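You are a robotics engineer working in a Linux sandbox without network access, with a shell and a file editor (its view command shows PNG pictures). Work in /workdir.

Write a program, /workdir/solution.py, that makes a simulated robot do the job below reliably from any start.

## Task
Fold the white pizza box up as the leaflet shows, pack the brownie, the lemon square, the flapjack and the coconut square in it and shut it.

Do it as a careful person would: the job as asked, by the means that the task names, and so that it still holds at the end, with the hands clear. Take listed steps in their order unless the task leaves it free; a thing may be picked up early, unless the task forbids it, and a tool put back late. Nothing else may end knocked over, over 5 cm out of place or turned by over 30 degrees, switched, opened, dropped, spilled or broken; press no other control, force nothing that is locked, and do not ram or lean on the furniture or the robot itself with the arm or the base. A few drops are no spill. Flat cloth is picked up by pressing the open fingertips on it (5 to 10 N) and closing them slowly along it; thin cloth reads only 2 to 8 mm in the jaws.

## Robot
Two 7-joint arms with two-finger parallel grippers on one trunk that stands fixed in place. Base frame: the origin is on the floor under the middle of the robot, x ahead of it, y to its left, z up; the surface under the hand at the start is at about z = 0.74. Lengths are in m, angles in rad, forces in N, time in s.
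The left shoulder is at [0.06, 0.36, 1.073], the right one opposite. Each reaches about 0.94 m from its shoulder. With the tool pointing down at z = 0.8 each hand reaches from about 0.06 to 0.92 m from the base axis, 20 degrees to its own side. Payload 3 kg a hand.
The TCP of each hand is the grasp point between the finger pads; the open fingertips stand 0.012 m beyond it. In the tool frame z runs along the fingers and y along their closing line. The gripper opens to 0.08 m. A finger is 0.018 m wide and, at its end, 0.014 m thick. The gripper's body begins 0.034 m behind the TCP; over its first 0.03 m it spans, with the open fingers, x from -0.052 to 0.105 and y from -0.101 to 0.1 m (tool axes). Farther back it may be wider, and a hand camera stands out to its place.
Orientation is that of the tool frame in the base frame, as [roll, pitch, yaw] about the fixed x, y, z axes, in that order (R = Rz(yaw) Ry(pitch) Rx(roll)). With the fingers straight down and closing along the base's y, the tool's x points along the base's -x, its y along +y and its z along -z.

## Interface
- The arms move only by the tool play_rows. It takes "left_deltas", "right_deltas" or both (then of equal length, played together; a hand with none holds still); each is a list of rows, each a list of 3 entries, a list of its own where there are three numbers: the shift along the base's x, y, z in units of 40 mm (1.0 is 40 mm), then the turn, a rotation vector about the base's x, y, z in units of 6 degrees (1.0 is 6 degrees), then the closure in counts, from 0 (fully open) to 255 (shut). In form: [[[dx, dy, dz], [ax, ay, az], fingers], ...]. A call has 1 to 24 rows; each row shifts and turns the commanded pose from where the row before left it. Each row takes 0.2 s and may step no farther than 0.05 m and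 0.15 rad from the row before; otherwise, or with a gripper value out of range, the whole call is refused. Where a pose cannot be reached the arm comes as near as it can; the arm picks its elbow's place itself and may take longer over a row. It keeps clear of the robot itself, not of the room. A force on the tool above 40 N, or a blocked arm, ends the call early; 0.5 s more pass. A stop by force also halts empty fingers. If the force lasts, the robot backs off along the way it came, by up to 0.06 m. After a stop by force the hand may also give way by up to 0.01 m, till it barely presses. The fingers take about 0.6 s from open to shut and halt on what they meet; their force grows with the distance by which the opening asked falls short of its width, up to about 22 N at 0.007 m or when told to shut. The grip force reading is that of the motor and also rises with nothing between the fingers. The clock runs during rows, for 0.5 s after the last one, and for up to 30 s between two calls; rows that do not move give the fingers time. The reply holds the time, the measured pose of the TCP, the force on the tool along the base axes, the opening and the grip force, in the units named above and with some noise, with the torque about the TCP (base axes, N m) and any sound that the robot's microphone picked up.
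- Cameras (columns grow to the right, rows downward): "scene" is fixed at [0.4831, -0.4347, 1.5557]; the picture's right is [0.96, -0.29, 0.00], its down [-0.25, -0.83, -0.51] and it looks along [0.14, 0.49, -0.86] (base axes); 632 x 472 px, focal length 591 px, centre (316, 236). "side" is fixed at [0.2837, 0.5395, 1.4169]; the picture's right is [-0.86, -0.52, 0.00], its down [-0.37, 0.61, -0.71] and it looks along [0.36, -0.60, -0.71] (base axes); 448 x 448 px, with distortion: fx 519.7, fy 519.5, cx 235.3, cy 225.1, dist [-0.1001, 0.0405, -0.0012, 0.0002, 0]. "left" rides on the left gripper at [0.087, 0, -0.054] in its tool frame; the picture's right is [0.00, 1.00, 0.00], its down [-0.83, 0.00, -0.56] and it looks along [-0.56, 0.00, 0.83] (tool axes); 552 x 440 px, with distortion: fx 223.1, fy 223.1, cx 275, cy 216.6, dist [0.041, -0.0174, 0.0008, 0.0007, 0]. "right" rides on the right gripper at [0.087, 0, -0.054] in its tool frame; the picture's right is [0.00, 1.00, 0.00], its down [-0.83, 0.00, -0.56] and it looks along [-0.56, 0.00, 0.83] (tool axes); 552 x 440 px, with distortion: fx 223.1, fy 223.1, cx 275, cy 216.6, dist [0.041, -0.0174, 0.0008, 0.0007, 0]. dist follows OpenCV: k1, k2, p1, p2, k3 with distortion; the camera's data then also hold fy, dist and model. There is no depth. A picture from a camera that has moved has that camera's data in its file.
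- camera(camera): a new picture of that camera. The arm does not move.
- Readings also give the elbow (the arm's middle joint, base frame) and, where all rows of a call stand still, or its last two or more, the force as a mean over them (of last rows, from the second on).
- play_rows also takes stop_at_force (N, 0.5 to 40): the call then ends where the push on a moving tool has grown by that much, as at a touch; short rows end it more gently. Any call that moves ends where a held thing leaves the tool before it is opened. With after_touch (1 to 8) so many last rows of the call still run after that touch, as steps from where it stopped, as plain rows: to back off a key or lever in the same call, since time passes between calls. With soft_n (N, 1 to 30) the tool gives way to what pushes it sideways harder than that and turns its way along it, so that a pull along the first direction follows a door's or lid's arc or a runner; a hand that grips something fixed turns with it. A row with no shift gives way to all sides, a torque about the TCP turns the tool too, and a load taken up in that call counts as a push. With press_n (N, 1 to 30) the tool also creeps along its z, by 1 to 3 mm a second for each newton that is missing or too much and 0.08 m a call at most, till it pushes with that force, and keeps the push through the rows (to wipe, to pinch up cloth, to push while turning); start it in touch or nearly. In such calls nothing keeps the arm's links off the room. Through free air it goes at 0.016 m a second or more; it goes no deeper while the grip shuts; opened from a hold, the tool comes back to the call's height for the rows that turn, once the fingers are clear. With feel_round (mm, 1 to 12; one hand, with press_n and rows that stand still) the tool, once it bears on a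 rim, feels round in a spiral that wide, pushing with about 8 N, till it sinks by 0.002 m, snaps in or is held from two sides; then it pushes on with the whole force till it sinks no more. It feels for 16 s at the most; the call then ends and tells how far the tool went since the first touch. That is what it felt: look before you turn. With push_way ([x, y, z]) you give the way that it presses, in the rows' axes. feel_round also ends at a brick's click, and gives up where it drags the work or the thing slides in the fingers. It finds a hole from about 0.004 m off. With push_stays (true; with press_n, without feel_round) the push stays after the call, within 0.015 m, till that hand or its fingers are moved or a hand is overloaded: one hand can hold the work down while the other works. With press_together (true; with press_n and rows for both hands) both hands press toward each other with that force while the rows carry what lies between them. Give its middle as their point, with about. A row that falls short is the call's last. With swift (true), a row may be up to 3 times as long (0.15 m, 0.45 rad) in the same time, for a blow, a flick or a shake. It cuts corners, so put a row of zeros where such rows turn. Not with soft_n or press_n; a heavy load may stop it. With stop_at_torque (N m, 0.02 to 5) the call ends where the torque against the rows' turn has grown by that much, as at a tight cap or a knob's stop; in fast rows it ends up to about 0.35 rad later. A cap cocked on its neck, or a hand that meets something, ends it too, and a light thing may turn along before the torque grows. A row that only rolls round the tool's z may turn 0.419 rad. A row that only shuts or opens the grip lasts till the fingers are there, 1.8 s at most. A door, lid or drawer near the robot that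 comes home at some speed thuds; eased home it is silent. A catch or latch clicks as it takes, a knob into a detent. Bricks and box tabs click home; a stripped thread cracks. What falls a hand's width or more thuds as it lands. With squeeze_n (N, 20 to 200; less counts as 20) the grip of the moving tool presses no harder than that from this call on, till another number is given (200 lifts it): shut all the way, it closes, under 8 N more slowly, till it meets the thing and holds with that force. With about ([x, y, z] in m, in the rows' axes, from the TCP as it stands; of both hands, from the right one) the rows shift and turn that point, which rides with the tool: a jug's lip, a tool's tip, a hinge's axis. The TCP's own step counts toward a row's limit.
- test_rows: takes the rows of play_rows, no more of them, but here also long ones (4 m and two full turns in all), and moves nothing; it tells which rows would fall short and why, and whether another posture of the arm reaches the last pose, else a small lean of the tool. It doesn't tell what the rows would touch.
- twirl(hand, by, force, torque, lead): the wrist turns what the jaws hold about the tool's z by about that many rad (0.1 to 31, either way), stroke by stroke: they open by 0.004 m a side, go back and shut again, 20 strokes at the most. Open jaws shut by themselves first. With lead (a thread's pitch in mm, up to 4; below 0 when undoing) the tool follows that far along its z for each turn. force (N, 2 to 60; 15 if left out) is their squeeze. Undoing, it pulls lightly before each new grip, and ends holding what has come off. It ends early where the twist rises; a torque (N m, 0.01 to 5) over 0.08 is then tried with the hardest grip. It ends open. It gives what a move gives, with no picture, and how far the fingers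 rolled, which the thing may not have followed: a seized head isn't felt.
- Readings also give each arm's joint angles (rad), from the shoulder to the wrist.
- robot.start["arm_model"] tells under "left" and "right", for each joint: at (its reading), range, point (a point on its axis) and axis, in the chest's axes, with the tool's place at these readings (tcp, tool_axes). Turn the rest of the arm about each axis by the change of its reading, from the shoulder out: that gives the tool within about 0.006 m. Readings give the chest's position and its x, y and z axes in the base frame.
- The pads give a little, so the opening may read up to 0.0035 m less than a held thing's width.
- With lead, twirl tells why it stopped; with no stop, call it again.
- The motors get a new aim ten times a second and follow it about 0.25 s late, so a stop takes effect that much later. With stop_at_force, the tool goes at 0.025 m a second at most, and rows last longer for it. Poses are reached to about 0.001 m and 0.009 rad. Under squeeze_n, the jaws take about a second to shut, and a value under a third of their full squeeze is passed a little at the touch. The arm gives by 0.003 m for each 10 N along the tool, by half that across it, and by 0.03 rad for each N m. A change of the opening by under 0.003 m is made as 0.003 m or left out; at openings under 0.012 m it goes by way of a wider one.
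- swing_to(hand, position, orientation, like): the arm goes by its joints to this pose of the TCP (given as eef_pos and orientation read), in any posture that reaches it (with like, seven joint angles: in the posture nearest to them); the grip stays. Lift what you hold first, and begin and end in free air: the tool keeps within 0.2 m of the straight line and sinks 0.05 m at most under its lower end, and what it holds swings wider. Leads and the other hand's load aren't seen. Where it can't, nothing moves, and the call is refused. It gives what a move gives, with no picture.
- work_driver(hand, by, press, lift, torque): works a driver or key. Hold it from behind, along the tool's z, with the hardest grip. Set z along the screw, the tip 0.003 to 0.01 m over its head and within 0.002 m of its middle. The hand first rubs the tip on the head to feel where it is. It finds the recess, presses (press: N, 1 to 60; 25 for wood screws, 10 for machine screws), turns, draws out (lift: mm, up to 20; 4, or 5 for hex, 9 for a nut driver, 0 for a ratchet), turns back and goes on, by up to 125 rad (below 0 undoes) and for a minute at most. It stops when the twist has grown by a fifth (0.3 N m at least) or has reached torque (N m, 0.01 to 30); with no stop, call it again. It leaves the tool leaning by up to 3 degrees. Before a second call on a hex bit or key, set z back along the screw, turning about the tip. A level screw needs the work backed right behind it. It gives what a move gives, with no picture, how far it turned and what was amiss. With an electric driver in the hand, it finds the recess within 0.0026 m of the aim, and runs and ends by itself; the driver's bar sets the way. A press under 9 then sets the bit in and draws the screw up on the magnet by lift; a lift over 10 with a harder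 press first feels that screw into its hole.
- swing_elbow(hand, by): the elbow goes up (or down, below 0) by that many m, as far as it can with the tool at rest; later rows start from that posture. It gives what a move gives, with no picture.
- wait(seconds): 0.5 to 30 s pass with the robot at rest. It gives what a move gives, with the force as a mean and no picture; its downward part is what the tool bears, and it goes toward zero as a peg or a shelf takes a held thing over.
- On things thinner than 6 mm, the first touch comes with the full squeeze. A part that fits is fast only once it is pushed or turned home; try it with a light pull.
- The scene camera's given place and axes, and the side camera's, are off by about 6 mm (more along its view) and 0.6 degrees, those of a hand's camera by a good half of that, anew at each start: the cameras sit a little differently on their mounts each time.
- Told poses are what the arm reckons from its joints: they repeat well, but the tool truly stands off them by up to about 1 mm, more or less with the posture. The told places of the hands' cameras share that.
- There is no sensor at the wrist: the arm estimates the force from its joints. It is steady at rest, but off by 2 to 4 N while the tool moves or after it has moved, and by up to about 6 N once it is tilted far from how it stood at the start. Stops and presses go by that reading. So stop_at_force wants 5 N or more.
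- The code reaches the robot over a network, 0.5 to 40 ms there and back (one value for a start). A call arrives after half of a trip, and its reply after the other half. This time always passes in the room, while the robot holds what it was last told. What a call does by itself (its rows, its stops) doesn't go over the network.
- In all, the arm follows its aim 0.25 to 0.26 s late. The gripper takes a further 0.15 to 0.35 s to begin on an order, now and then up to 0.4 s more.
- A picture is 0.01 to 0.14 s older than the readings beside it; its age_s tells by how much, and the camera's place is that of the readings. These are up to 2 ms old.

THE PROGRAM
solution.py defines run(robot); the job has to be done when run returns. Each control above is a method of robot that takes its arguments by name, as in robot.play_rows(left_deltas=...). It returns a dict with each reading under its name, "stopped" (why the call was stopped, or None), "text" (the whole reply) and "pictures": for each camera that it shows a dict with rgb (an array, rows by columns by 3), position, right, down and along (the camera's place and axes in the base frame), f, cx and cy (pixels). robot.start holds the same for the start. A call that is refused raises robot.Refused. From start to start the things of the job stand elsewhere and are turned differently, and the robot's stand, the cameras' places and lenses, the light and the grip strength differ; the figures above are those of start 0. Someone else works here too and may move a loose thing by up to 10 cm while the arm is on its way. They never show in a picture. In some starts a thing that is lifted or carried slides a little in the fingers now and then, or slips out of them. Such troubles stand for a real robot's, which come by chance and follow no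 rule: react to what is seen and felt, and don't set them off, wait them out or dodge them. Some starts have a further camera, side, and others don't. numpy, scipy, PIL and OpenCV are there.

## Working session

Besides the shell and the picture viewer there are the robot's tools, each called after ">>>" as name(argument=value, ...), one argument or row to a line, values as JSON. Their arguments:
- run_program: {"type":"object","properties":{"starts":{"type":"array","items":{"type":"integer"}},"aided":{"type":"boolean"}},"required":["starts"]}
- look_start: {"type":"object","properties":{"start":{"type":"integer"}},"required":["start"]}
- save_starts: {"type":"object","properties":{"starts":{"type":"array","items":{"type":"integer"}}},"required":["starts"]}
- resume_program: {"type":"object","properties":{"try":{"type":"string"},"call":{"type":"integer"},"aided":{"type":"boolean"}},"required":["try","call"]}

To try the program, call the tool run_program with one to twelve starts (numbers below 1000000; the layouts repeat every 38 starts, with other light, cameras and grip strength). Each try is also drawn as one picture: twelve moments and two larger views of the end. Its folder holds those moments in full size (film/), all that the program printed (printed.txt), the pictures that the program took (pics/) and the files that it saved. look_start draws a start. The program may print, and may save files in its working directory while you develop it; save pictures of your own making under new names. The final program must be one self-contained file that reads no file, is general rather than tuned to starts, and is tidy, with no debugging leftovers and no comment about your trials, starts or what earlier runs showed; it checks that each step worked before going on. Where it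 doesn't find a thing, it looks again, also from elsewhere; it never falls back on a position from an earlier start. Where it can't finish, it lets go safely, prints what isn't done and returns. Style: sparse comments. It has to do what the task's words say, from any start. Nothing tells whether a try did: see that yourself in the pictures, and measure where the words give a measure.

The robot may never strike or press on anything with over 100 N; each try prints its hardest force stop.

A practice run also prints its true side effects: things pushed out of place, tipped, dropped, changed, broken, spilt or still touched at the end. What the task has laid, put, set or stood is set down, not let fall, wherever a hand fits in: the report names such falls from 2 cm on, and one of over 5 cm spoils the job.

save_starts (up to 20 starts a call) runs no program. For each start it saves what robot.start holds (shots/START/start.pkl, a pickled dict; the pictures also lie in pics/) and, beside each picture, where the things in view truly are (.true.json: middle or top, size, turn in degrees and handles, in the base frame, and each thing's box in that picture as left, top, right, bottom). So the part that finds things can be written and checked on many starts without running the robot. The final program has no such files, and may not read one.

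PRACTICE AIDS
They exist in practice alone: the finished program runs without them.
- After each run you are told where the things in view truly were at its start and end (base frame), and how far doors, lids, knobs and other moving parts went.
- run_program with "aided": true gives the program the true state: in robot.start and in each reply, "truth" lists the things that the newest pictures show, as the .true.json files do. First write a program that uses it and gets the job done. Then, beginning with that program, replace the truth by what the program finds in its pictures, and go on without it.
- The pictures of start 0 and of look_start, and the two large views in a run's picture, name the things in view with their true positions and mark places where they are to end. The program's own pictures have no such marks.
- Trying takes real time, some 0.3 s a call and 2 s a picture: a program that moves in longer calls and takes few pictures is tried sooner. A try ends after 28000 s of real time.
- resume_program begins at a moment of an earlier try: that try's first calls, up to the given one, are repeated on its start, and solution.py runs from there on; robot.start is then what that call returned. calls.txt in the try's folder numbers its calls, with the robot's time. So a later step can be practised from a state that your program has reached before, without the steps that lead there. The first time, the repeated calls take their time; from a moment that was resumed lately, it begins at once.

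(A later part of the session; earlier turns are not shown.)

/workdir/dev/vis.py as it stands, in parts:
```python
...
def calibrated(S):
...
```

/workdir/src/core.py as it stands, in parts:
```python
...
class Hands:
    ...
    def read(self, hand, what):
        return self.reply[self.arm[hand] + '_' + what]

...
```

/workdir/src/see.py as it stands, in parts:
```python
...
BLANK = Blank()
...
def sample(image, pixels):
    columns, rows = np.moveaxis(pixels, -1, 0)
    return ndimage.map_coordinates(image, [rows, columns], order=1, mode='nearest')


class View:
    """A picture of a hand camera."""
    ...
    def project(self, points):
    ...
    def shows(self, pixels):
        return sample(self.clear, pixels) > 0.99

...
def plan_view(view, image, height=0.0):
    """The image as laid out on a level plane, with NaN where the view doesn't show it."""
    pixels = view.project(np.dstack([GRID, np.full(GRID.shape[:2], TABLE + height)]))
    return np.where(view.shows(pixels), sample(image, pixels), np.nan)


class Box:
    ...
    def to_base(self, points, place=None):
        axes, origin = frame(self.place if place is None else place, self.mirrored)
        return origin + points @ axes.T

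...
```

```bash
cd /workdir; cat src/pack.py; cat src/see.py; cat dev/vis.py; cat dev/mk.sh; cat dev/log.sh; cat dev/last.py; nproc; free -g
```

```text
CAKE, CAKE_HEIGHT = 0.048, 0.022
# Each cake's place on the floor, and whether the jaws close across the box there.
PLACES = {'brownie': (0.020, -0.051, True), 'lemon square': (-0.040, -0.022, False),
          'flapjack': (0.040, 0.020, False), 'coconut square': (-0.020, 0.042, True)}
PINCH_HEIGHT, PAD_MIDDLE = 0.0155, 0.0065
CAMERA_CORNERS = np.array([[0.105, 0, -0.054], [0.117, 0, -0.073]])


def pinch(point, yaw, lean):
    """The pose that has the pads on `point`; at yaw 0 the camera is on the near side, and the hand leans to it."""
    axes = turn(EZ, yaw) @ posture(-EX, -EX, lean)
    return point + PAD_MIDDLE * axes[:, 2], axes


def parked(hands, hand):
    arm = hands.arm[hand]
    return hands.to_work(SHOULDERS[arm] + vec(0.42, 0, -0.06), posture(-EX))


def nearer_hand(hands, point):
    return min(hands.arm, key=lambda hand: np.linalg.norm(hands.origin + hands.axes @ point - SHOULDERS[hands.arm[hand]]))


def plan_pinch(hands, hand, foot, yaw):
    """The grip point, yaw and lean that reach a cake with the least lean."""
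    yaw = (yaw + 45) % 90 - 45
    outward, roll = turn(EZ, yaw) @ EX, -outer_side(hand)[1]
    ways = [(0, lean, back) for lean, back in ((0, 0), (5, 0), (10, 0), (14, 0.002), (18, 0.004), (22, 0.006), (25, 0.008))]
    ways += [(180, -lean, back) for lean, back in ((20, 0.004), (26, 0.006), (32, 0.008), (38, 0.010), (44, 0.012))]
    for flip, lean, back in ways:
        point = foot + PINCH_HEIGHT * EZ - back * outward
        tip, axes = pinch(point, yaw + roll * flip, lean)
        if any(x < 0.092 and z < 0.055 for x, _, z in tip + CAMERA_CORNERS @ axes.T):
            continue
        poses = [pinch(point - 0.12 * outward + 0.1 * EZ, yaw + roll * part * flip, lean * part) for part in (0, 0.5, 1)]
        if hands.reaches(hand, poses + [(tip + 0.004 * outward + rise * EZ, axes) for rise in (0.07, 0)]):
            return point, yaw + roll * flip, lean, back
    raise Trouble('a cake is out of reach')


def pack_cake(hands, name):
    foot, yaw = find_cake(hands, name)
    hand = nearer_hand(hands, foot)
    other = BACK if hand == FRONT else FRONT
    if np.linalg.norm(hands.at(other)[0] - parked(hands, other)[0]) > 0.01:
        hands.follow(other, [parked(hands, other)], free=True)
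    point, yaw, lean, back = plan_pinch(hands, hand, foot, yaw)
    note(hands, name, hand, yaw, lean, back)
    staging = point - 0.12 * EX + 0.1 * EZ
    hands.follow(hand, [(*pinch(staging, yaw * part, lean * part), counts(0.066)) for part in (0.5, 1)]
                 + [pinch(point + 0.07 * EZ, yaw, lean)], free=True)
    snap(hands, hand)
    hands.follow(hand, [pinch(point + rise * EZ, yaw, lean) for rise in (0.03, 0.015, 0.005, 0)], free=True)
    hands.follow(hand, [(*pinch(point, yaw, lean), counts(0.046))])
    hands.follow(hand, [pinch(point + rise * EZ, yaw, lean) for rise in (0.003, 0.015)])
    snap(hands, hand)
    x, y, across = PLACES[name]
    end_yaw = -90 * outer_side(hand)[1] if across else 0
    ahead = turn(EZ, end_yaw) @ EX * (-1 if lean < 0 else 1)
    reach, tilt = CAKE / 2 + back, abs(lean)

    def pivot(angle):
        """The grip point while the cake, which hangs at `angle`, turns down about its low edge."""
        slack = reach - reach * cos(angle) + PINCH_HEIGHT * sin(angle)
        return vec(x, y, CARD + reach * sin(angle) + PINCH_HEIGHT * cos(angle)) + (0.6 * slack - back) * ahead

    rise = 0.056 * EZ
    start, above = vec(*point[:2], CARD + PINCH_HEIGHT) + rise, pivot(tilt) + rise
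    path = [pinch(start + (above - start) * part, yaw + (end_yaw - yaw) * part, lean * (1 - part)) for part in np.linspace(0, 1, 9)]
    hands.follow(hand, path, step=0.03)
    snap(hands, hand)
    path = [pinch(pivot(tilt) + part * rise, end_yaw, 0) for part in (0.6, 0.25, 0.08)]
    hands.follow(hand, path + [pinch(pivot(angle), end_yaw, 0) for angle in np.linspace(tilt, 0, 2 + int(tilt / 8))])
    hands.follow(hand, [(*pinch(pivot(0), end_yaw, 0), counts(0.055))])
    hands.shift(hand, 0.08 * EZ, step=0.02, free=True)
    snap(hands, hand)
    note(hands, name, 'packed', find_cake(hands, name))


TABLE = 0.74


def blank_panels():
    """Name: (parent, point of the crease, direction when flat, convex outline) for each panel."""
    def band(half, first, last):
        return [(-half, first), (half, first), (half, last), (-half, last)]

    panels = {'floor': (None, (0, 0), EY, band(0.0817, -0.0867, 0.0867)),
              'front': ('floor', (0, 0.0867), EY, band(0.0817, 0.0867, 0.1347)),
              'top': ('front', (0, 0.1347), EY, band(0.078, 0.1347, 0.1413)),
              'inner': ('top', (0, 0.1413), EY, band(0.078, 0.1413, 0.1865)),
              'back': ('floor', (0, -0.0867), -EY, band(0.0817, -0.0867, -0.1347)),
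              'lid': ('back', (0, -0.1347), -EY, band(0.077, -0.1347, -0.2976)),
              'flap': ('lid', (0, -0.2976), -EY, [(-0.072, -0.2976), (0.072, -0.2976), (0.061, -0.3376), (-0.061, -0.3376)])}
    for where, side in (('near', -1), ('far', 1)):
        parts = {'side': ('floor', (0.0817, 0), side * EX, [(0.0817, -0.083), (0.1297, -0.083), (0.1297, 0.083), (0.0817, 0.083)]),
                 'front ear': (where + ' side', (0, 0.083), EY,
                               [(0.0845, 0.083), (0.128, 0.083), (0.128, 0.123), (0.118, 0.1425), (0.0845, 0.1425)]),
                 'back ear': (where + ' side', (0, -0.083), -EY,
                              [(0.0845, -0.083), (0.128, -0.083), (0.128, -0.119), (0.118, -0.138), (0.0845, -0.138)]),
                 'wing': ('lid', (0.077, 0), side * EX,
                          [(0.077, -0.139), (0.094, -0.147), (0.1015, -0.157), (0.117, -0.184), (0.117, -0.276), (0.077, -0.290)])}
        for name, (parent, crease, out, outline) in parts.items():
            panels[f'{where} {name}'] = parent, (side * crease[0], crease[1]), out, [(side * x, y) for x, y in outline]
    return panels


class Blank:
    """The shape of the box, with points spread along the edges of its panels."""

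    def __init__(self):
        self.panels = blank_panels()
        self.names = list(self.panels)
        self.bounds, points, normals, owners = [], [], [], []
        for index, (*_, outline) in enumerate(self.panels.values()):
            corners = np.column_stack([outline, np.full(len(outline), CARD / 2)])
            bounds = []
            for first, last in zip(corners, np.roll(corners, -1, 0)):
                length = np.linalg.norm(last - first)
                normal = np.cross(last - first, EZ) / length
                normal *= np.sign(normal @ (first - corners.mean(0)))
                bounds.append((*normal, normal @ first))
                count = int(length / 0.007)
                points += [first + (last - first) * (part + 0.5) / count for part in range(count)]
                normals += [normal] * count
                owners += [index] * count
            self.bounds.append(np.array(bounds))
        self.points, self.normals, self.owners = np.array(points), np.array(normals), np.array(owners)
        self.cut = ~self.covers(self.points + 0.001 * self.normals)
        self.rim = ~self.covers(self.points + 0.005 * self.normals)

    def covers(self, points, margin=0.0):
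        return np.any([(points @ bounds[:, :3].T < bounds[:, 3] + margin).all(-1) for bounds in self.bounds], 0)

    def fold(self, angles):
        """The turn and shift of each panel."""
        placed = {None: (np.eye(3), np.zeros(3))}
        for name, (parent, crease, out, _) in self.panels.items():
            spin, shift = placed[parent]
            if angles.get(name):
                own, crease = turn(vec(out[1], -out[0], 0), angles[name]), vec(*crease, CARD / 2)
                spin, shift = spin @ own, shift + spin @ (crease - own @ crease)
            placed[name] = spin, shift
        return [np.array([placed[name][part] for name in self.names]) for part in (0, 1)]

    def first_hit(self, folded, eye, points):
        """How far along the way from the eye to each point the nearest panel lies."""
        nearest = np.full(len(points), np.inf)
        for spin, shift, bounds in zip(*folded, self.bounds):
            start, ways = (eye - shift) @ spin, (points - eye) @ spin
            parts = (CARD / 2 - start[2]) / np.where(np.abs(ways[:, 2]) > 1e-9, ways[:, 2], 1e-9)
            inside = ((start + parts[:, None] * ways) @ bounds[:, :3].T < bounds[:, 3]).all(1)
            nearest = np.where(inside & (parts > 0), np.minimum(nearest, parts), nearest)
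        return nearest

    def place(self, folded, picked, points):
        owners = self.owners[picked]
        return np.einsum('nij,nj->ni', folded[0][owners], points) + folded[1][owners]

    def edges(self, folded, eye):
        """The edge points that show as card against something else: indices, and places when flat."""
        spins = folded[0][self.owners]
        points = self.place(folded, slice(None), self.points)
        outward, sight = np.einsum('nij,nj->ni', spins, self.normals), eye - points
        sight /= np.linalg.norm(sight, axis=1)[:, None]
        facing = (spins[:, :, 2] * sight).sum(1)
        face = points + CARD / 2 * np.sign(facing)[:, None] * spins[:, :, 2]
        shown = (self.first_hit(folded, eye, points - 0.001 * outward) > 0.99) & (np.abs(facing) > 0.2)
        brown = self.cut & ((outward * sight).sum(1) > 0.5) & (points[:, 2] > 0.008)
        free = np.isinf(self.first_hit(folded, eye, face + 0.005 * outward)) & (self.cut | (points[:, 2] > 0.008))
        picked = np.flatnonzero(shown & (brown | free))
        return picked, self.points[picked] + CARD / 2 * np.sign(facing[picked])[:, None] * EZ


BLANK = Blank()


def frame(place, mirrored):
    """The axes and origin of the work frame for a box at (x, y, yaw)."""
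    return turn(EZ, place[2]) @ np.diag([1.0, -1.0 if mirrored else 1.0, 1.0]), vec(*place[:2], TABLE)


def sample(image, pixels):
    columns, rows = np.moveaxis(pixels, -1, 0)
    return ndimage.map_coordinates(image, [rows, columns], order=1, mode='nearest')


class View:
    """A picture of a hand camera."""

    def __init__(self, picture, arm, mount, opening=0.08):
        self.picture, self.arm = picture, arm
        self.told = np.column_stack([picture[key] for key in ('right', 'down', 'along')])
        self.set_mount(mount)
        red, green, blue = np.moveaxis(np.log(cv2.GaussianBlur(picture['rgb'].astype(np.float32), (0, 0), 0.7) + 4), 2, 0)
        self.colours = np.dstack([green - red, green - blue, (red + green + blue) / 3])
        self.pale = np.minimum(np.minimum(red, green), blue) - (green - red)
        rows, columns = np.indices(red.shape)
        x, y = np.abs(columns - picture['cx']) / picture['f'], (rows - picture['cy']) / picture['f']
        self.clear = (y < np.where(x > (opening / 2 - 0.005) / 0.105, 0.27, 0.82)).astype(np.float32)
        self.clear[:4] = self.clear[:, :4] = self.clear[:, -4:] = 0
        self.tone = self.card = None

    def set_mount(self, mount):
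        self.eye = np.array(self.picture['position']) + self.told @ mount[:3]
        self.axes = self.told @ Rotation.from_rotvec(mount[3:]).as_matrix()

    def project(self, points):
        x, y, depth = np.moveaxis((points - self.eye) @ self.axes, -1, 0)
        x, y = (np.clip(value / np.maximum(depth, 0.01), -1.6, 1.6) for value in (x, y))
        k1, k2, p1, p2, k3 = self.picture.get('dist', np.zeros(5))
        square = x * x + y * y
        scale = 1 + square * (k1 + square * (k2 + square * k3))
        x, y = x * scale + 2 * p1 * x * y + p2 * (square + 2 * x * x), y * scale + p1 * (square + 2 * y * y) + 2 * p2 * x * y
        return np.stack([self.picture['f'] * x + self.picture['cx'],
                         self.picture.get('fy', self.picture['f']) * y + self.picture['cy']], -1)

    def shows(self, pixels):
        return sample(self.clear, pixels) > 0.99

    def learn_card(self, points):
        """Takes the card's colour from these points, and marks the pixels that have it."""
        pixels = self.project(points)
        pixels = pixels[self.shows(pixels)]
        self.tone = np.array([np.median(sample(self.colours[..., part], pixels)) for part in range(3)])
        off = self.colours - self.tone
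        self.card = np.clip(1.15 - np.hypot(off[..., 0], 0.7 * off[..., 1]) / 0.14, 0, 1) * np.clip((off[..., 2] + 1.2) / 0.5, 0, 1)


STEP = 0.004
GRID = np.stack(np.meshgrid(np.arange(0.1, 1.2, STEP), np.arange(-0.95, 0.95, STEP), indexing='ij'), -1)


def plan_view(view, image, height=0.0):
    """The image as laid out on a level plane, with NaN where the view doesn't show it."""
    pixels = view.project(np.dstack([GRID, np.full(GRID.shape[:2], TABLE + height)]))
    return np.where(view.shows(pixels), sample(image, pixels), np.nan)


class Box:
    """Where the box is and how far its creases are folded, as the pictures show."""

    def __init__(self):
        self.place, self.mirrored = vec(0.6, 0, 0), False
        self.angles = dict.fromkeys(BLANK.names[1:], 0.0)
        self.mounts = {'left': np.zeros(6), 'right': np.zeros(6)}

    def to_base(self, points, place=None):
        axes, origin = frame(self.place if place is None else place, self.mirrored)
        return origin + points @ axes.T

    def to_work(self, points):
        axes, origin = frame(self.place, self.mirrored)
        return (points - origin) @ axes

    def search(self, views, yaws, mirrorings):
        """Tries the box's outline all over the table."""
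        plans = [ndimage.uniform_filter(np.nan_to_num(plan, nan=-1e3), 2)
                 for plan in (plan_view(view, view.pale) for view in views)]
        first, size = np.round((vec(0.4, -0.5) - GRID[0, 0]) / STEP).astype(int), (100, 250)
        folded, best = BLANK.fold(self.angles), -np.inf
        outlines = []
        for view in views:
            eye = self.to_work(view.eye)
            picked, flat = BLANK.edges(folded, eye)
            picked, flat = picked[BLANK.rim[picked]][::2], flat[BLANK.rim[picked]][::2]
            pair = np.array([BLANK.place(folded, picked, flat + off * BLANK.normals[picked]) for off in (-0.007, 0.007)])
            outlines.append(eye + (pair - eye) * eye[2] / (eye[2] - pair[..., 2:]))
        for mirrored in mirrorings:
            for yaw in yaws:
                score = np.zeros(size)
                for plan, outline in zip(plans, outlines):
                    cells = first + np.round((outline @ frame((0, 0, yaw), mirrored)[0].T)[..., :2] / STEP).astype(int)
                    for pair in cells.transpose(1, 0, 2):
                        inside, outside = (plan[row:row + size[0], column:column + size[1]] for row, column in pair)
                        if inside.shape == outside.shape == size:
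                            score += np.clip(inside - outside, -0.3, 0.3) * (np.minimum(inside, outside) > 0)
                if score.max() > best:
                    best, cell = score.max(), first + np.unravel_index(score.argmax(), size)
                    self.place, self.mirrored = vec(*GRID[tuple(cell)], yaw), mirrored

    def learn_card(self, views):
        spots = np.array([(x, y, CARD) for x in np.linspace(-0.06, 0.06, 7) for y in np.linspace(-0.27, 0.07, 18)])
        for view in views:
            view.learn_card(self.to_base(spots if self.angles['back'] < 20 else spots[spots[:, 1] > -0.07] + 0.047 * EZ))

    def edges(self, view, folded):
        """The edge points that a view should show, with their pixels and outward normals."""
        picked, flat = BLANK.edges(folded, self.to_work(view.eye))
        normals = BLANK.normals[picked]
        pixels, along, out = (view.project(self.to_base(BLANK.place(folded, picked, flat + off)))
                              for off in (0, 0.001 * np.cross(normals, EZ), 0.001 * normals))
        across = (along - pixels)[:, ::-1] * vec(1, -1)
        across *= (np.sign((across * (out - pixels)).sum(1)) / (np.linalg.norm(across, axis=1) + 1e-9))[:, None]
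        shown = view.shows(pixels)
        return picked[shown], flat[shown], pixels[shown], across[shown]

    def contrast(self, views, angles):
        """For each edge point that should show, how clearly it does."""
        folded, found = BLANK.fold(angles), []
        for view in views:
            pixels, across = self.edges(view, folded)[2:]
            inside, outside = ([sample(view.card, pixels + side * off * across) for off in (1.5, 3)] for side in (-1, 1))
            found.append(np.max(inside, 0) - np.min(outside, 0))
        return np.concatenate(found)

    def scan(self, views, options):
        """Takes the one of these sets of angles that fits best."""
        self.angles.update(max(options, key=lambda option: (self.contrast(views, {**self.angles, **option}) - 0.4).sum()))

    def refine(self, views, reach, calibrate=False):
        """Draws the model onto the nearest edges; tells what share of it then lies on one."""
        folded, matches, expected = BLANK.fold(self.angles), [], 0
        offsets = np.arange(-reach - 1, reach + 1.1, 0.5)
        for view in views:
            picked, flat, pixels, across = self.edges(view, folded)
            profile = sample(view.card, pixels[:, None] + offsets[:, None] * across[:, None])
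            drop, middles = profile[:, :-4] - profile[:, 4:], offsets[2:-2]
            peak = middles[(drop * (1 - 0.4 * np.abs(middles) / reach)).argmax(1)]
            weights = np.maximum(drop, 0) ** 2 * (np.abs(middles - peak[:, None]) < 1.6) + 1e-9
            good = drop.max(1) > 0.3
            targets = pixels + (weights @ middles / weights.sum(1))[:, None] * across
            matches.append((view, picked[good], flat[good], targets[good], across[good]))
            expected += len(picked)
        names = list(self.angles)
        mounts = list(self.mounts) if calibrate else []
        start = np.concatenate([self.place, list(self.angles.values()), *[self.mounts[arm] for arm in mounts]])
        spread = np.concatenate([[0.02, 0.02, 6], [2.0 if angle > 5 else 0.15 for angle in self.angles.values()],
                                 *[[0.002] * 3 + [0.004] * 3 for _ in mounts]])
        prior = np.concatenate([self.place, [angle * (angle > 5) for angle in self.angles.values()], np.zeros(6 * len(mounts))])

        def misses(steps):
            values = prior + steps * spread
            self.place, self.angles = values[:3], dict(zip(names, values[3:]))
            self.mounts.update(zip(mounts, values[3 + len(names):].reshape(-1, 6)))
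            folded, out = BLANK.fold(self.angles), []
            for view, picked, flat, targets, across in matches:
                if calibrate:
                    view.set_mount(self.mounts[view.arm])
                out.append(((view.project(self.to_base(BLANK.place(folded, picked, flat))) - targets) * across).sum(1))
            return np.concatenate(out)

        def robust(steps):
            off, scale = misses(steps), max(reach / 6, 0.5)
            return np.concatenate([np.sign(off) * np.sqrt(np.log1p((off / scale) ** 2)), steps])

        fit = optimize.least_squares(robust, (start - prior) / spread, max_nfev=8)
        return (np.abs(misses(fit.x)) < 1.5).sum() / max(expected, 1)
import pickle,time,sys,glob
exec(open('/workdir/src/core.py').read()+open('/workdir/src/see.py').read())
np.set_printoptions(precision=1,suppress=True,linewidth=200)
NAMES={'lid flap':'flap','lid':'lid','right lid wing':'near wing','left lid wing':'far wing','right back ear':'near back ear','left back ear':'far back ear','right front ear':'near front ear','left front ear':'far front ear','inner wall':'inner','wall top':'top','front wall':'front','back wall':'back','right side':'near side','left side':'far side'}
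def truth_of(shots):
    T={}
    for s in shots:
        for t in s['truth']: T[t['name']]=t
    b=T['white pizza box']; yaw=(b['yaw']+360)%360-180; m=abs(yaw)>90
    A={}
    for n,t in T.items():
        k=NAMES.get(n.replace('white pizza box ',''))
        if k and m: k=k.replace('near','#').replace('far','near').replace('#','far')
        if k: A[k]=t['now']
    return vec(*b['centre'][:2],b['yaw'] if m else yaw),m,A,T
def draw(box,views,fn='/workdir/pics/v.png',k=1.5,card=False,cols=2):
    ims=[]
    for v in views:
        im=np.dstack([v.card*255]*3).astype(np.uint8) if card else v.picture['rgb'][...,::-1]
        im=cv2.resize(im,None,fx=k,fy=k,interpolation=cv2.INTER_CUBIC)
        for p in box.edges(v,BLANK.fold(box.angles))[2]: cv2.circle(im,tuple(np.round(((p+.5)*k-.5)*8).astype(int)),8,(0,0,255),-1,cv2.LINE_AA,3)
        ims.append(cv2.rotate(im,cv2.ROTATE_180)[int(60*k):])
    while len(ims)%cols: ims.append(ims[0]*0)
    cv2.imwrite(fn,np.vstack([np.hstack(ims[i:i+cols]) for i in range(0,len(ims),cols)]))
def calibrated(S):
    box=Box(); S0=[s for s in S[:7] if s['cam']!='scene']
    V=[View(s['pic'],s['cam'],box.mounts[s['cam']]) for s in S0]
    t=time.time(); box.search(V[:2],np.arange(-90,90,3),(False,True)); coarse=box.place.copy(); t1=time.time()-t
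    box.learn_card(V)
    q=[box.refine(V[:2],8),box.refine(V,14,True),box.refine(V,6,True),box.refine(V,3,True)]
    tp,m,A,T=truth_of(S[:7])
    print('coarse',(coarse-tp)*[1e3,1e3,1],'fine',(box.place-tp)*[1e3,1e3,1],m==box.mirrored,np.round(np.array(q)*100),'t %.1f %.1f'%(t1,time.time()-t-t1),[ (v*[1e3,1e3,1e3,57,57,57]) for v in box.mounts.values()])
    return box,V
#!/bin/bash
# usage: mk.sh files... < run body
cd /workdir; cat src/core.py src/debug.py > solution.py
for f in "$@"; do cat src/$f.py >> solution.py; done
printf '\n\n' >> solution.py; cat >> solution.py; python3 -c "import ast;ast.parse(open('solution.py').read())"
#!/bin/bash
# log.sh N [start] [run]
r=${3:-$(ls /workdir/runs | sort -n | tail -1 | cut -d_ -f1)}
d=$(ls -d /workdir/runs/${r}_*${2} | head -1)
tail -n ${1:-40} $d/log.txt | cut -c1-300
import sys, glob, cv2, numpy as np, os
def lastrun(k=1): return sorted(glob.glob('/workdir/runs/*'), key=lambda p:int(os.path.basename(p).split('_')[0]))[-k]
if __name__=='__main__':
    a=sys.argv[1:]
    run=lastrun() if a[0]=='-' else glob.glob('/workdir/runs/%03d_*'%int(a[0]))[0]
    fs=[f for f in sorted(glob.glob(run+'/pics/*.png')) if not os.path.basename(f).startswith('000')]
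    cols=int(a[1]); sel=a[2] if len(a)>2 else ':'
    if len(a)>3 and a[3]!='-': fs=[f for f in fs if any(c in os.path.basename(f) for c in a[3].split(','))]
    fs=eval('fs[%s]'%sel) if ':' in sel else [fs[int(i)] for i in sel.split(',')]
    w=int(a[4]) if len(a)>4 else 552; h=w*440//552
    ims=[]
    for f in fs:
        im=cv2.imread(f)
        if 'left' in os.path.basename(f) or 'right' in os.path.basename(f): im=cv2.rotate(im,cv2.ROTATE_180)
        s=min(w/im.shape[1],h/im.shape[0]); im=cv2.resize(im,None,fx=s,fy=s,interpolation=cv2.INTER_AREA if s<1 else cv2.INTER_CUBIC)
        o=np.zeros((h,w,3),np.uint8); o[:im.shape[0],:im.shape[1]]=im[:h,:w]
        cv2.putText(o,os.path.basename(f)[:-4],(4,16),0,0.55,(0,0,255),2); ims.append(o)
    while len(ims)%cols: ims.append(ims[0]*0)
    cv2.imwrite('/workdir/pics/v.png',np.vstack([np.hstack(ims[j:j+cols]) for j in range(0,len(ims),cols)]))
2
               total        used        free      shared  buff/cache   available
Mem:               3           0           3           0           0           3
Swap:              0           0           0
```

```bash
cd /workdir; cat > dev/t_outline.py <<'EOF'
exec(open('/workdir/dev/vis.py').read())
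acc=[]
for st in (4,2,9,28):
    S=pickle.load(open(f'/workdir/runs/049_start{st}/shots.pkl','rb'))
    box,V=calibrated(S)
    xs=np.arange(-0.15,0.15,0.00033); ys=np.arange(-0.36,0.21,0.00033)
    G=np.stack(np.meshgrid(xs,ys,indexing='ij'),-1)
    P=box.to_base(np.dstack([G,np.full(G.shape[:2],0.002)]))
    tot=np.zeros(G.shape[:2]+(3,)); W=np.zeros(G.shape[:2])+1e-9
    for v in V[2:]:
        px=v.project(P); d=np.linalg.norm(P-v.eye,axis=-1)
        w=v.shows(px)*(0.2/d)**8
        img=np.dstack([sample(v.picture['rgb'][...,c].astype(float),px) for c in range(3)])
        tot+=img*w[...,None]; W+=w
    acc.append(tot/W[...,None])
im=np.mean(acc,0)
g=im[...,0]/(im[...,1]+1)
g=np.clip((g-np.percentile(g,5))/(np.percentile(g,95)-np.percentile(g,5)),0,1)*120+ im.mean(-1)*0.5
out=np.dstack([g]*3).clip(0,255).astype(np.uint8).copy()
for n,(p,c,o,ol) in BLANK.panels.items():
    pts=np.array([((y-ys[0])/0.00033,(x-xs[0])/0.00033) for x,y in ol])
    cv2.polylines(out,[np.round(pts*8).astype(np.int32)],True,(0,0,255),1,cv2.LINE_AA,3)
cv2.imwrite('/workdir/pics/v.png',out)
EOF
python3 dev/t_outline.py
```

```text
coarse [ 7.  8. -1.] fine [-1.2  1.7 -0.1] True [50. 72. 74. 75.] t 1.6 0.7 [array([-6.2, -0.7,  1.7,  0.1,  0.1, -0.2]), array([-0.4, -2. , -0.7,  0.1,  0.2, -0.2])]
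coarse [-2.  3.  0.] fine [-0.1  1.  -0.2] True [77. 77. 84. 85.] t 1.5 0.7 [array([-1.7,  0.6,  3.6, -0.1,  0.1, -0.5]), array([ 0.4,  4.1,  5. , -0.3,  0.1, -0.3])]
coarse [-4.  5. -1.] fine [-0.8  0.7  0.5] True [68. 63. 74. 74.] t 1.5 0.6 [array([ 1.3, -1.6, -8.7, -0.2,  0.2, -0.3]), array([-1.9,  3.9,  1.1, -0.3, -0.1, -0.1])]
coarse [4. 2. 0.] fine [ 0.8 -0.4 -0.2] True [66. 76. 80. 80.] t 1.4 0.6 [array([ 0.4,  0.1, -3.1,  0. ,  0.2, -0.3]), array([ 0. , -3.2, -4.7, -0.2, -0. , -0.6])]
```

View /workdir/pics/v.png

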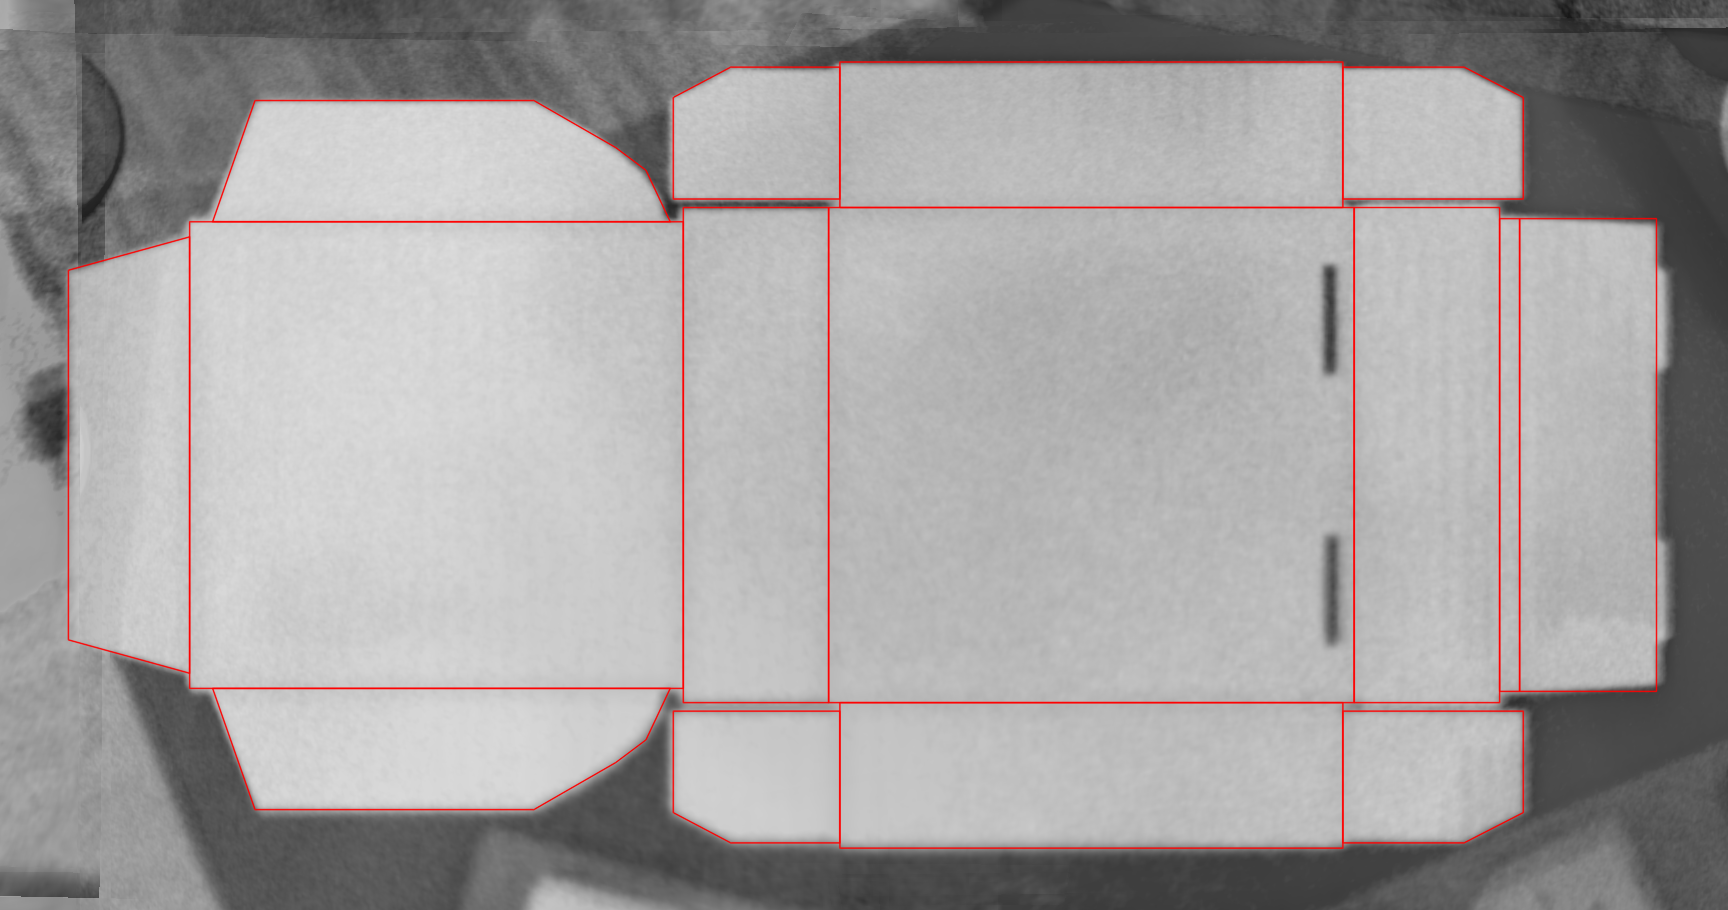

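```bash
cd /workdir; cat > dev/t_plan.py <<'EOF'
exec(open('/workdir/dev/vis.py').read())
rows=[]
for st in (4,25,28):
    S=pickle.load(open(f'/workdir/runs/049_start{st}/shots.pkl','rb'))
    V=[View(s['pic'],s['cam'],np.zeros(6)) for s in S[:2]]
    row=[]
    for v in V:
        im=np.dstack([np.nan_to_num(plan_view(v,v.picture['rgb'][...,c].astype(float))) for c in (2,1,0)]).astype(np.uint8)
        row.append(cv2.resize(im[::-1,::-1],None,fx=1.6,fy=1.6))
    rows.append(np.hstack(row))
cv2.imwrite('/workdir/pics/v.png',np.vstack(rows))
EOF
python3 dev/t_plan.py
```

```text
(no output)
```

View /workdir/pics/v.png

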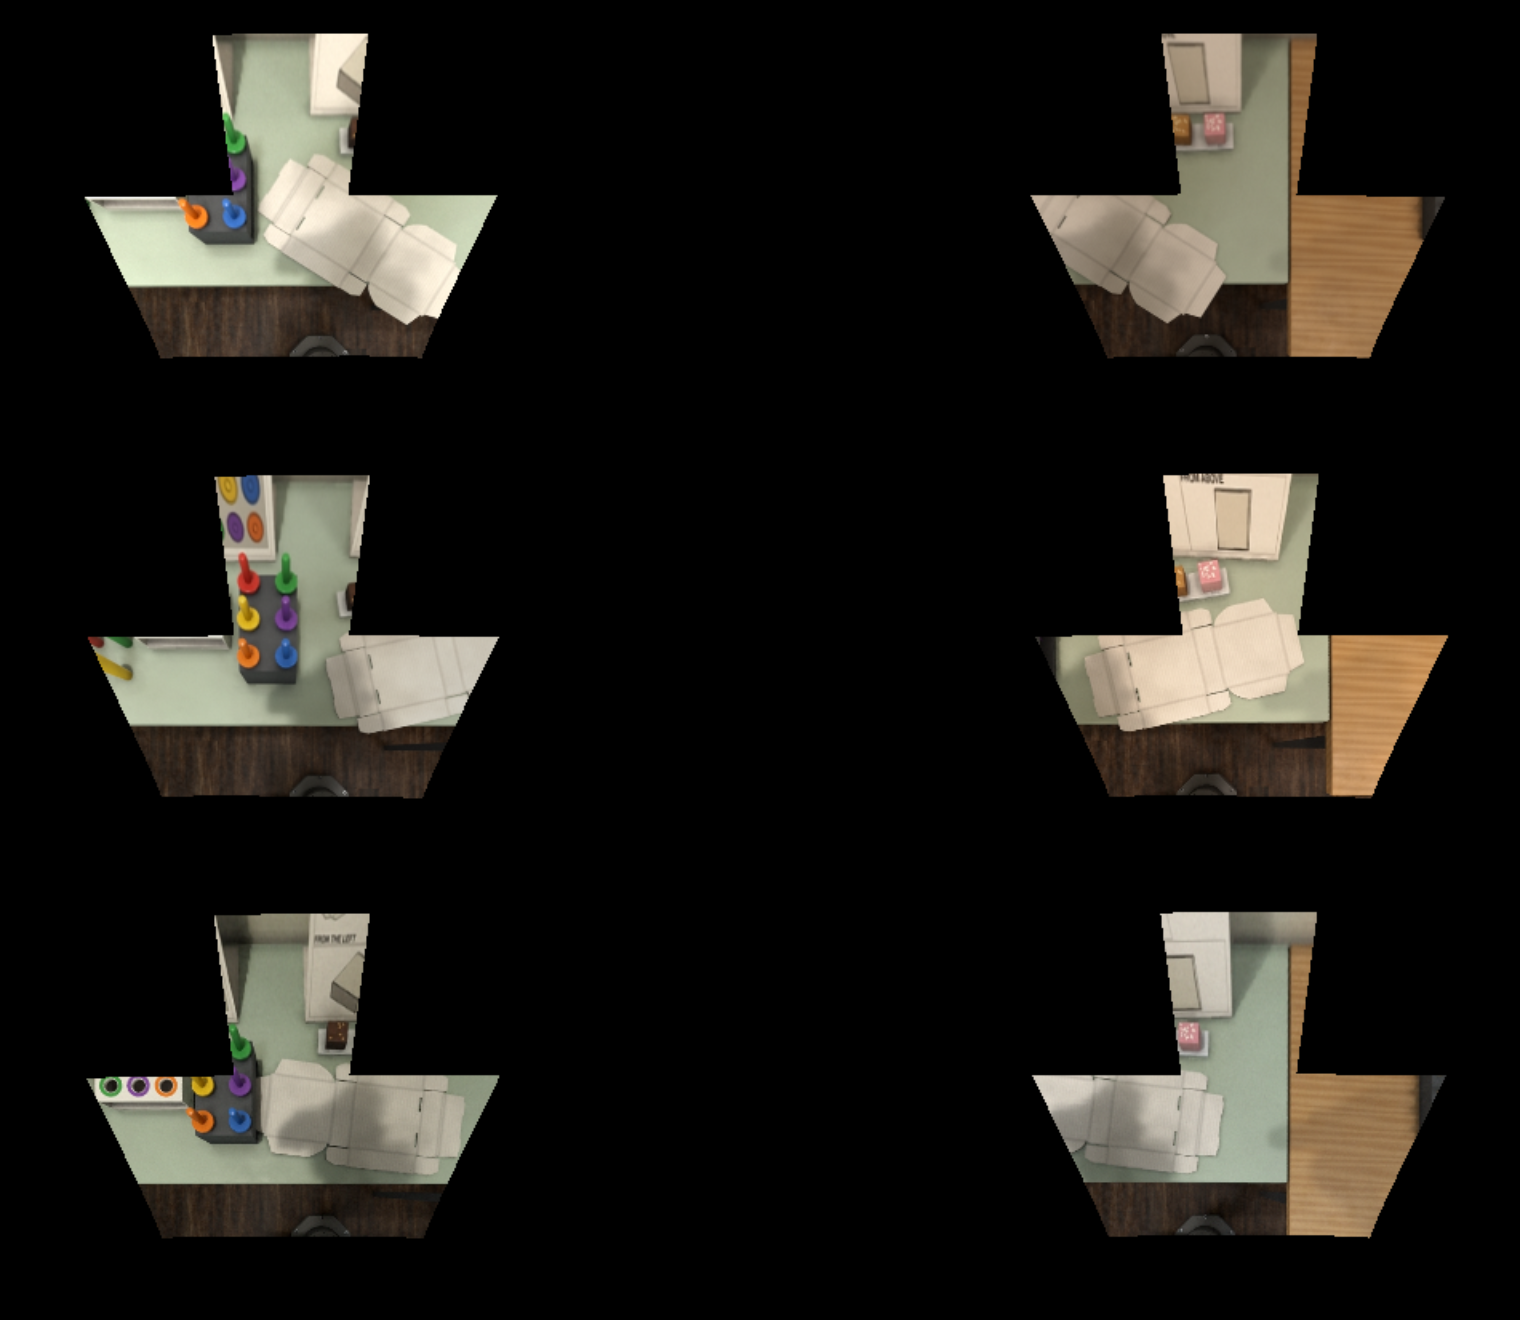

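```bash
cd /workdir; ls runs/049_start25 runs/051_start9; tail -22 runs/049_start25/solution.py 2>/dev/null; tail -15 solution.py
```

```text
runs/049_start25:
calls.txt
film
film.png
log.txt
pics
printed.txt
shots.pkl
solution.py

runs/051_start9:
calls.txt
film
film.png
log.txt
pics
printed.txt
solution.py
        note(h, 'left over', (vec(x, y, .74) - h.origin) * 1000, h.yaw)

def places(h):
    L = None
    for n, d in (('stick holder', (-.075, -.038)),):
        if n in TRUTH: L = np.array(TRUTH[n]['centre'][:2]) + d
    if L is None: L = vec(.613, .227)
    C = np.array([TRUTH[n]['centre'][:2] for n in PLACES])
    return L, C


@guarded
def run(h):
    survey(h)
    L, C = places(h)
    x = min(L[0] + .04, C[:, 0].min() - .035 - .145)
    go_to(h, x, L[1] - (.45 if h.mirrored else .34))
    for side, end in ((1, -1), (-1, -1), (-1, 1), (1, 1)):
        fold_ear(h, side, end); look(h, 'ear')
    raise_sides(h); roll_front(h)
    ok = latch(h); look(h, 'tray')
    if not ok: raise Trouble('no click')
@guarded
def run(h):
    DEV['digits']=1
    for depth,x,y,yaw,n in ((0.0015,-0.005,0.02,12,6),(0.0015,0.02,0.02,0,4),(0.003,0,0,-12,6),(0.003,0,0,12,18),(0.0015,0,0,-12,18)):
        snap(h,'scene'); true_frame(h)
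        spot = vec(0, -0.10, CARD - depth)
        h.travel({BACK:(vec(0,-.10,.012),posture(-EY))},height=.02)
        h.follow(BACK,[(spot+.002*EZ,),(spot,posture(-EY))])
        parts=np.linspace(0,1,n+1)[1:]
        path = [(part * vec(x, y, 0) + turn(EZ, part * yaw) @ spot, turn(EZ, part * yaw) @ posture(-EY)) for part in parts]
        try: h.follow(BACK,path)
        except Trouble as e: pass
        note(h,depth,x,y,yaw,n)
        h.shift(BACK,.012*EZ,free=True)
    snap(h,'scene')
```

View /workdir/start0/pics/000_right.png

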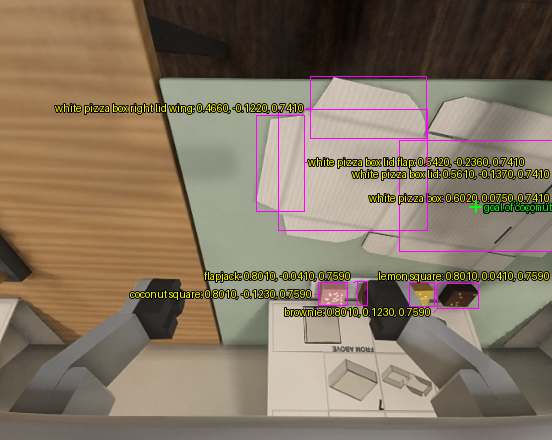

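```bash
cd /workdir; ls runs/048*/pics; python3 dev/last.py 48 3 0:6 left,right 552
```

```text
224_side.json
224_side.png
225_scene.json
225_scene.png
228_left.json
228_left.png
232_left.json
232_left.png
234_left.json
234_left.png
239_left.json
239_left.png
243_left.json
243_left.png
247_left.json
247_left.png
249_left.json
249_left.png
254_left.json
254_left.png
```

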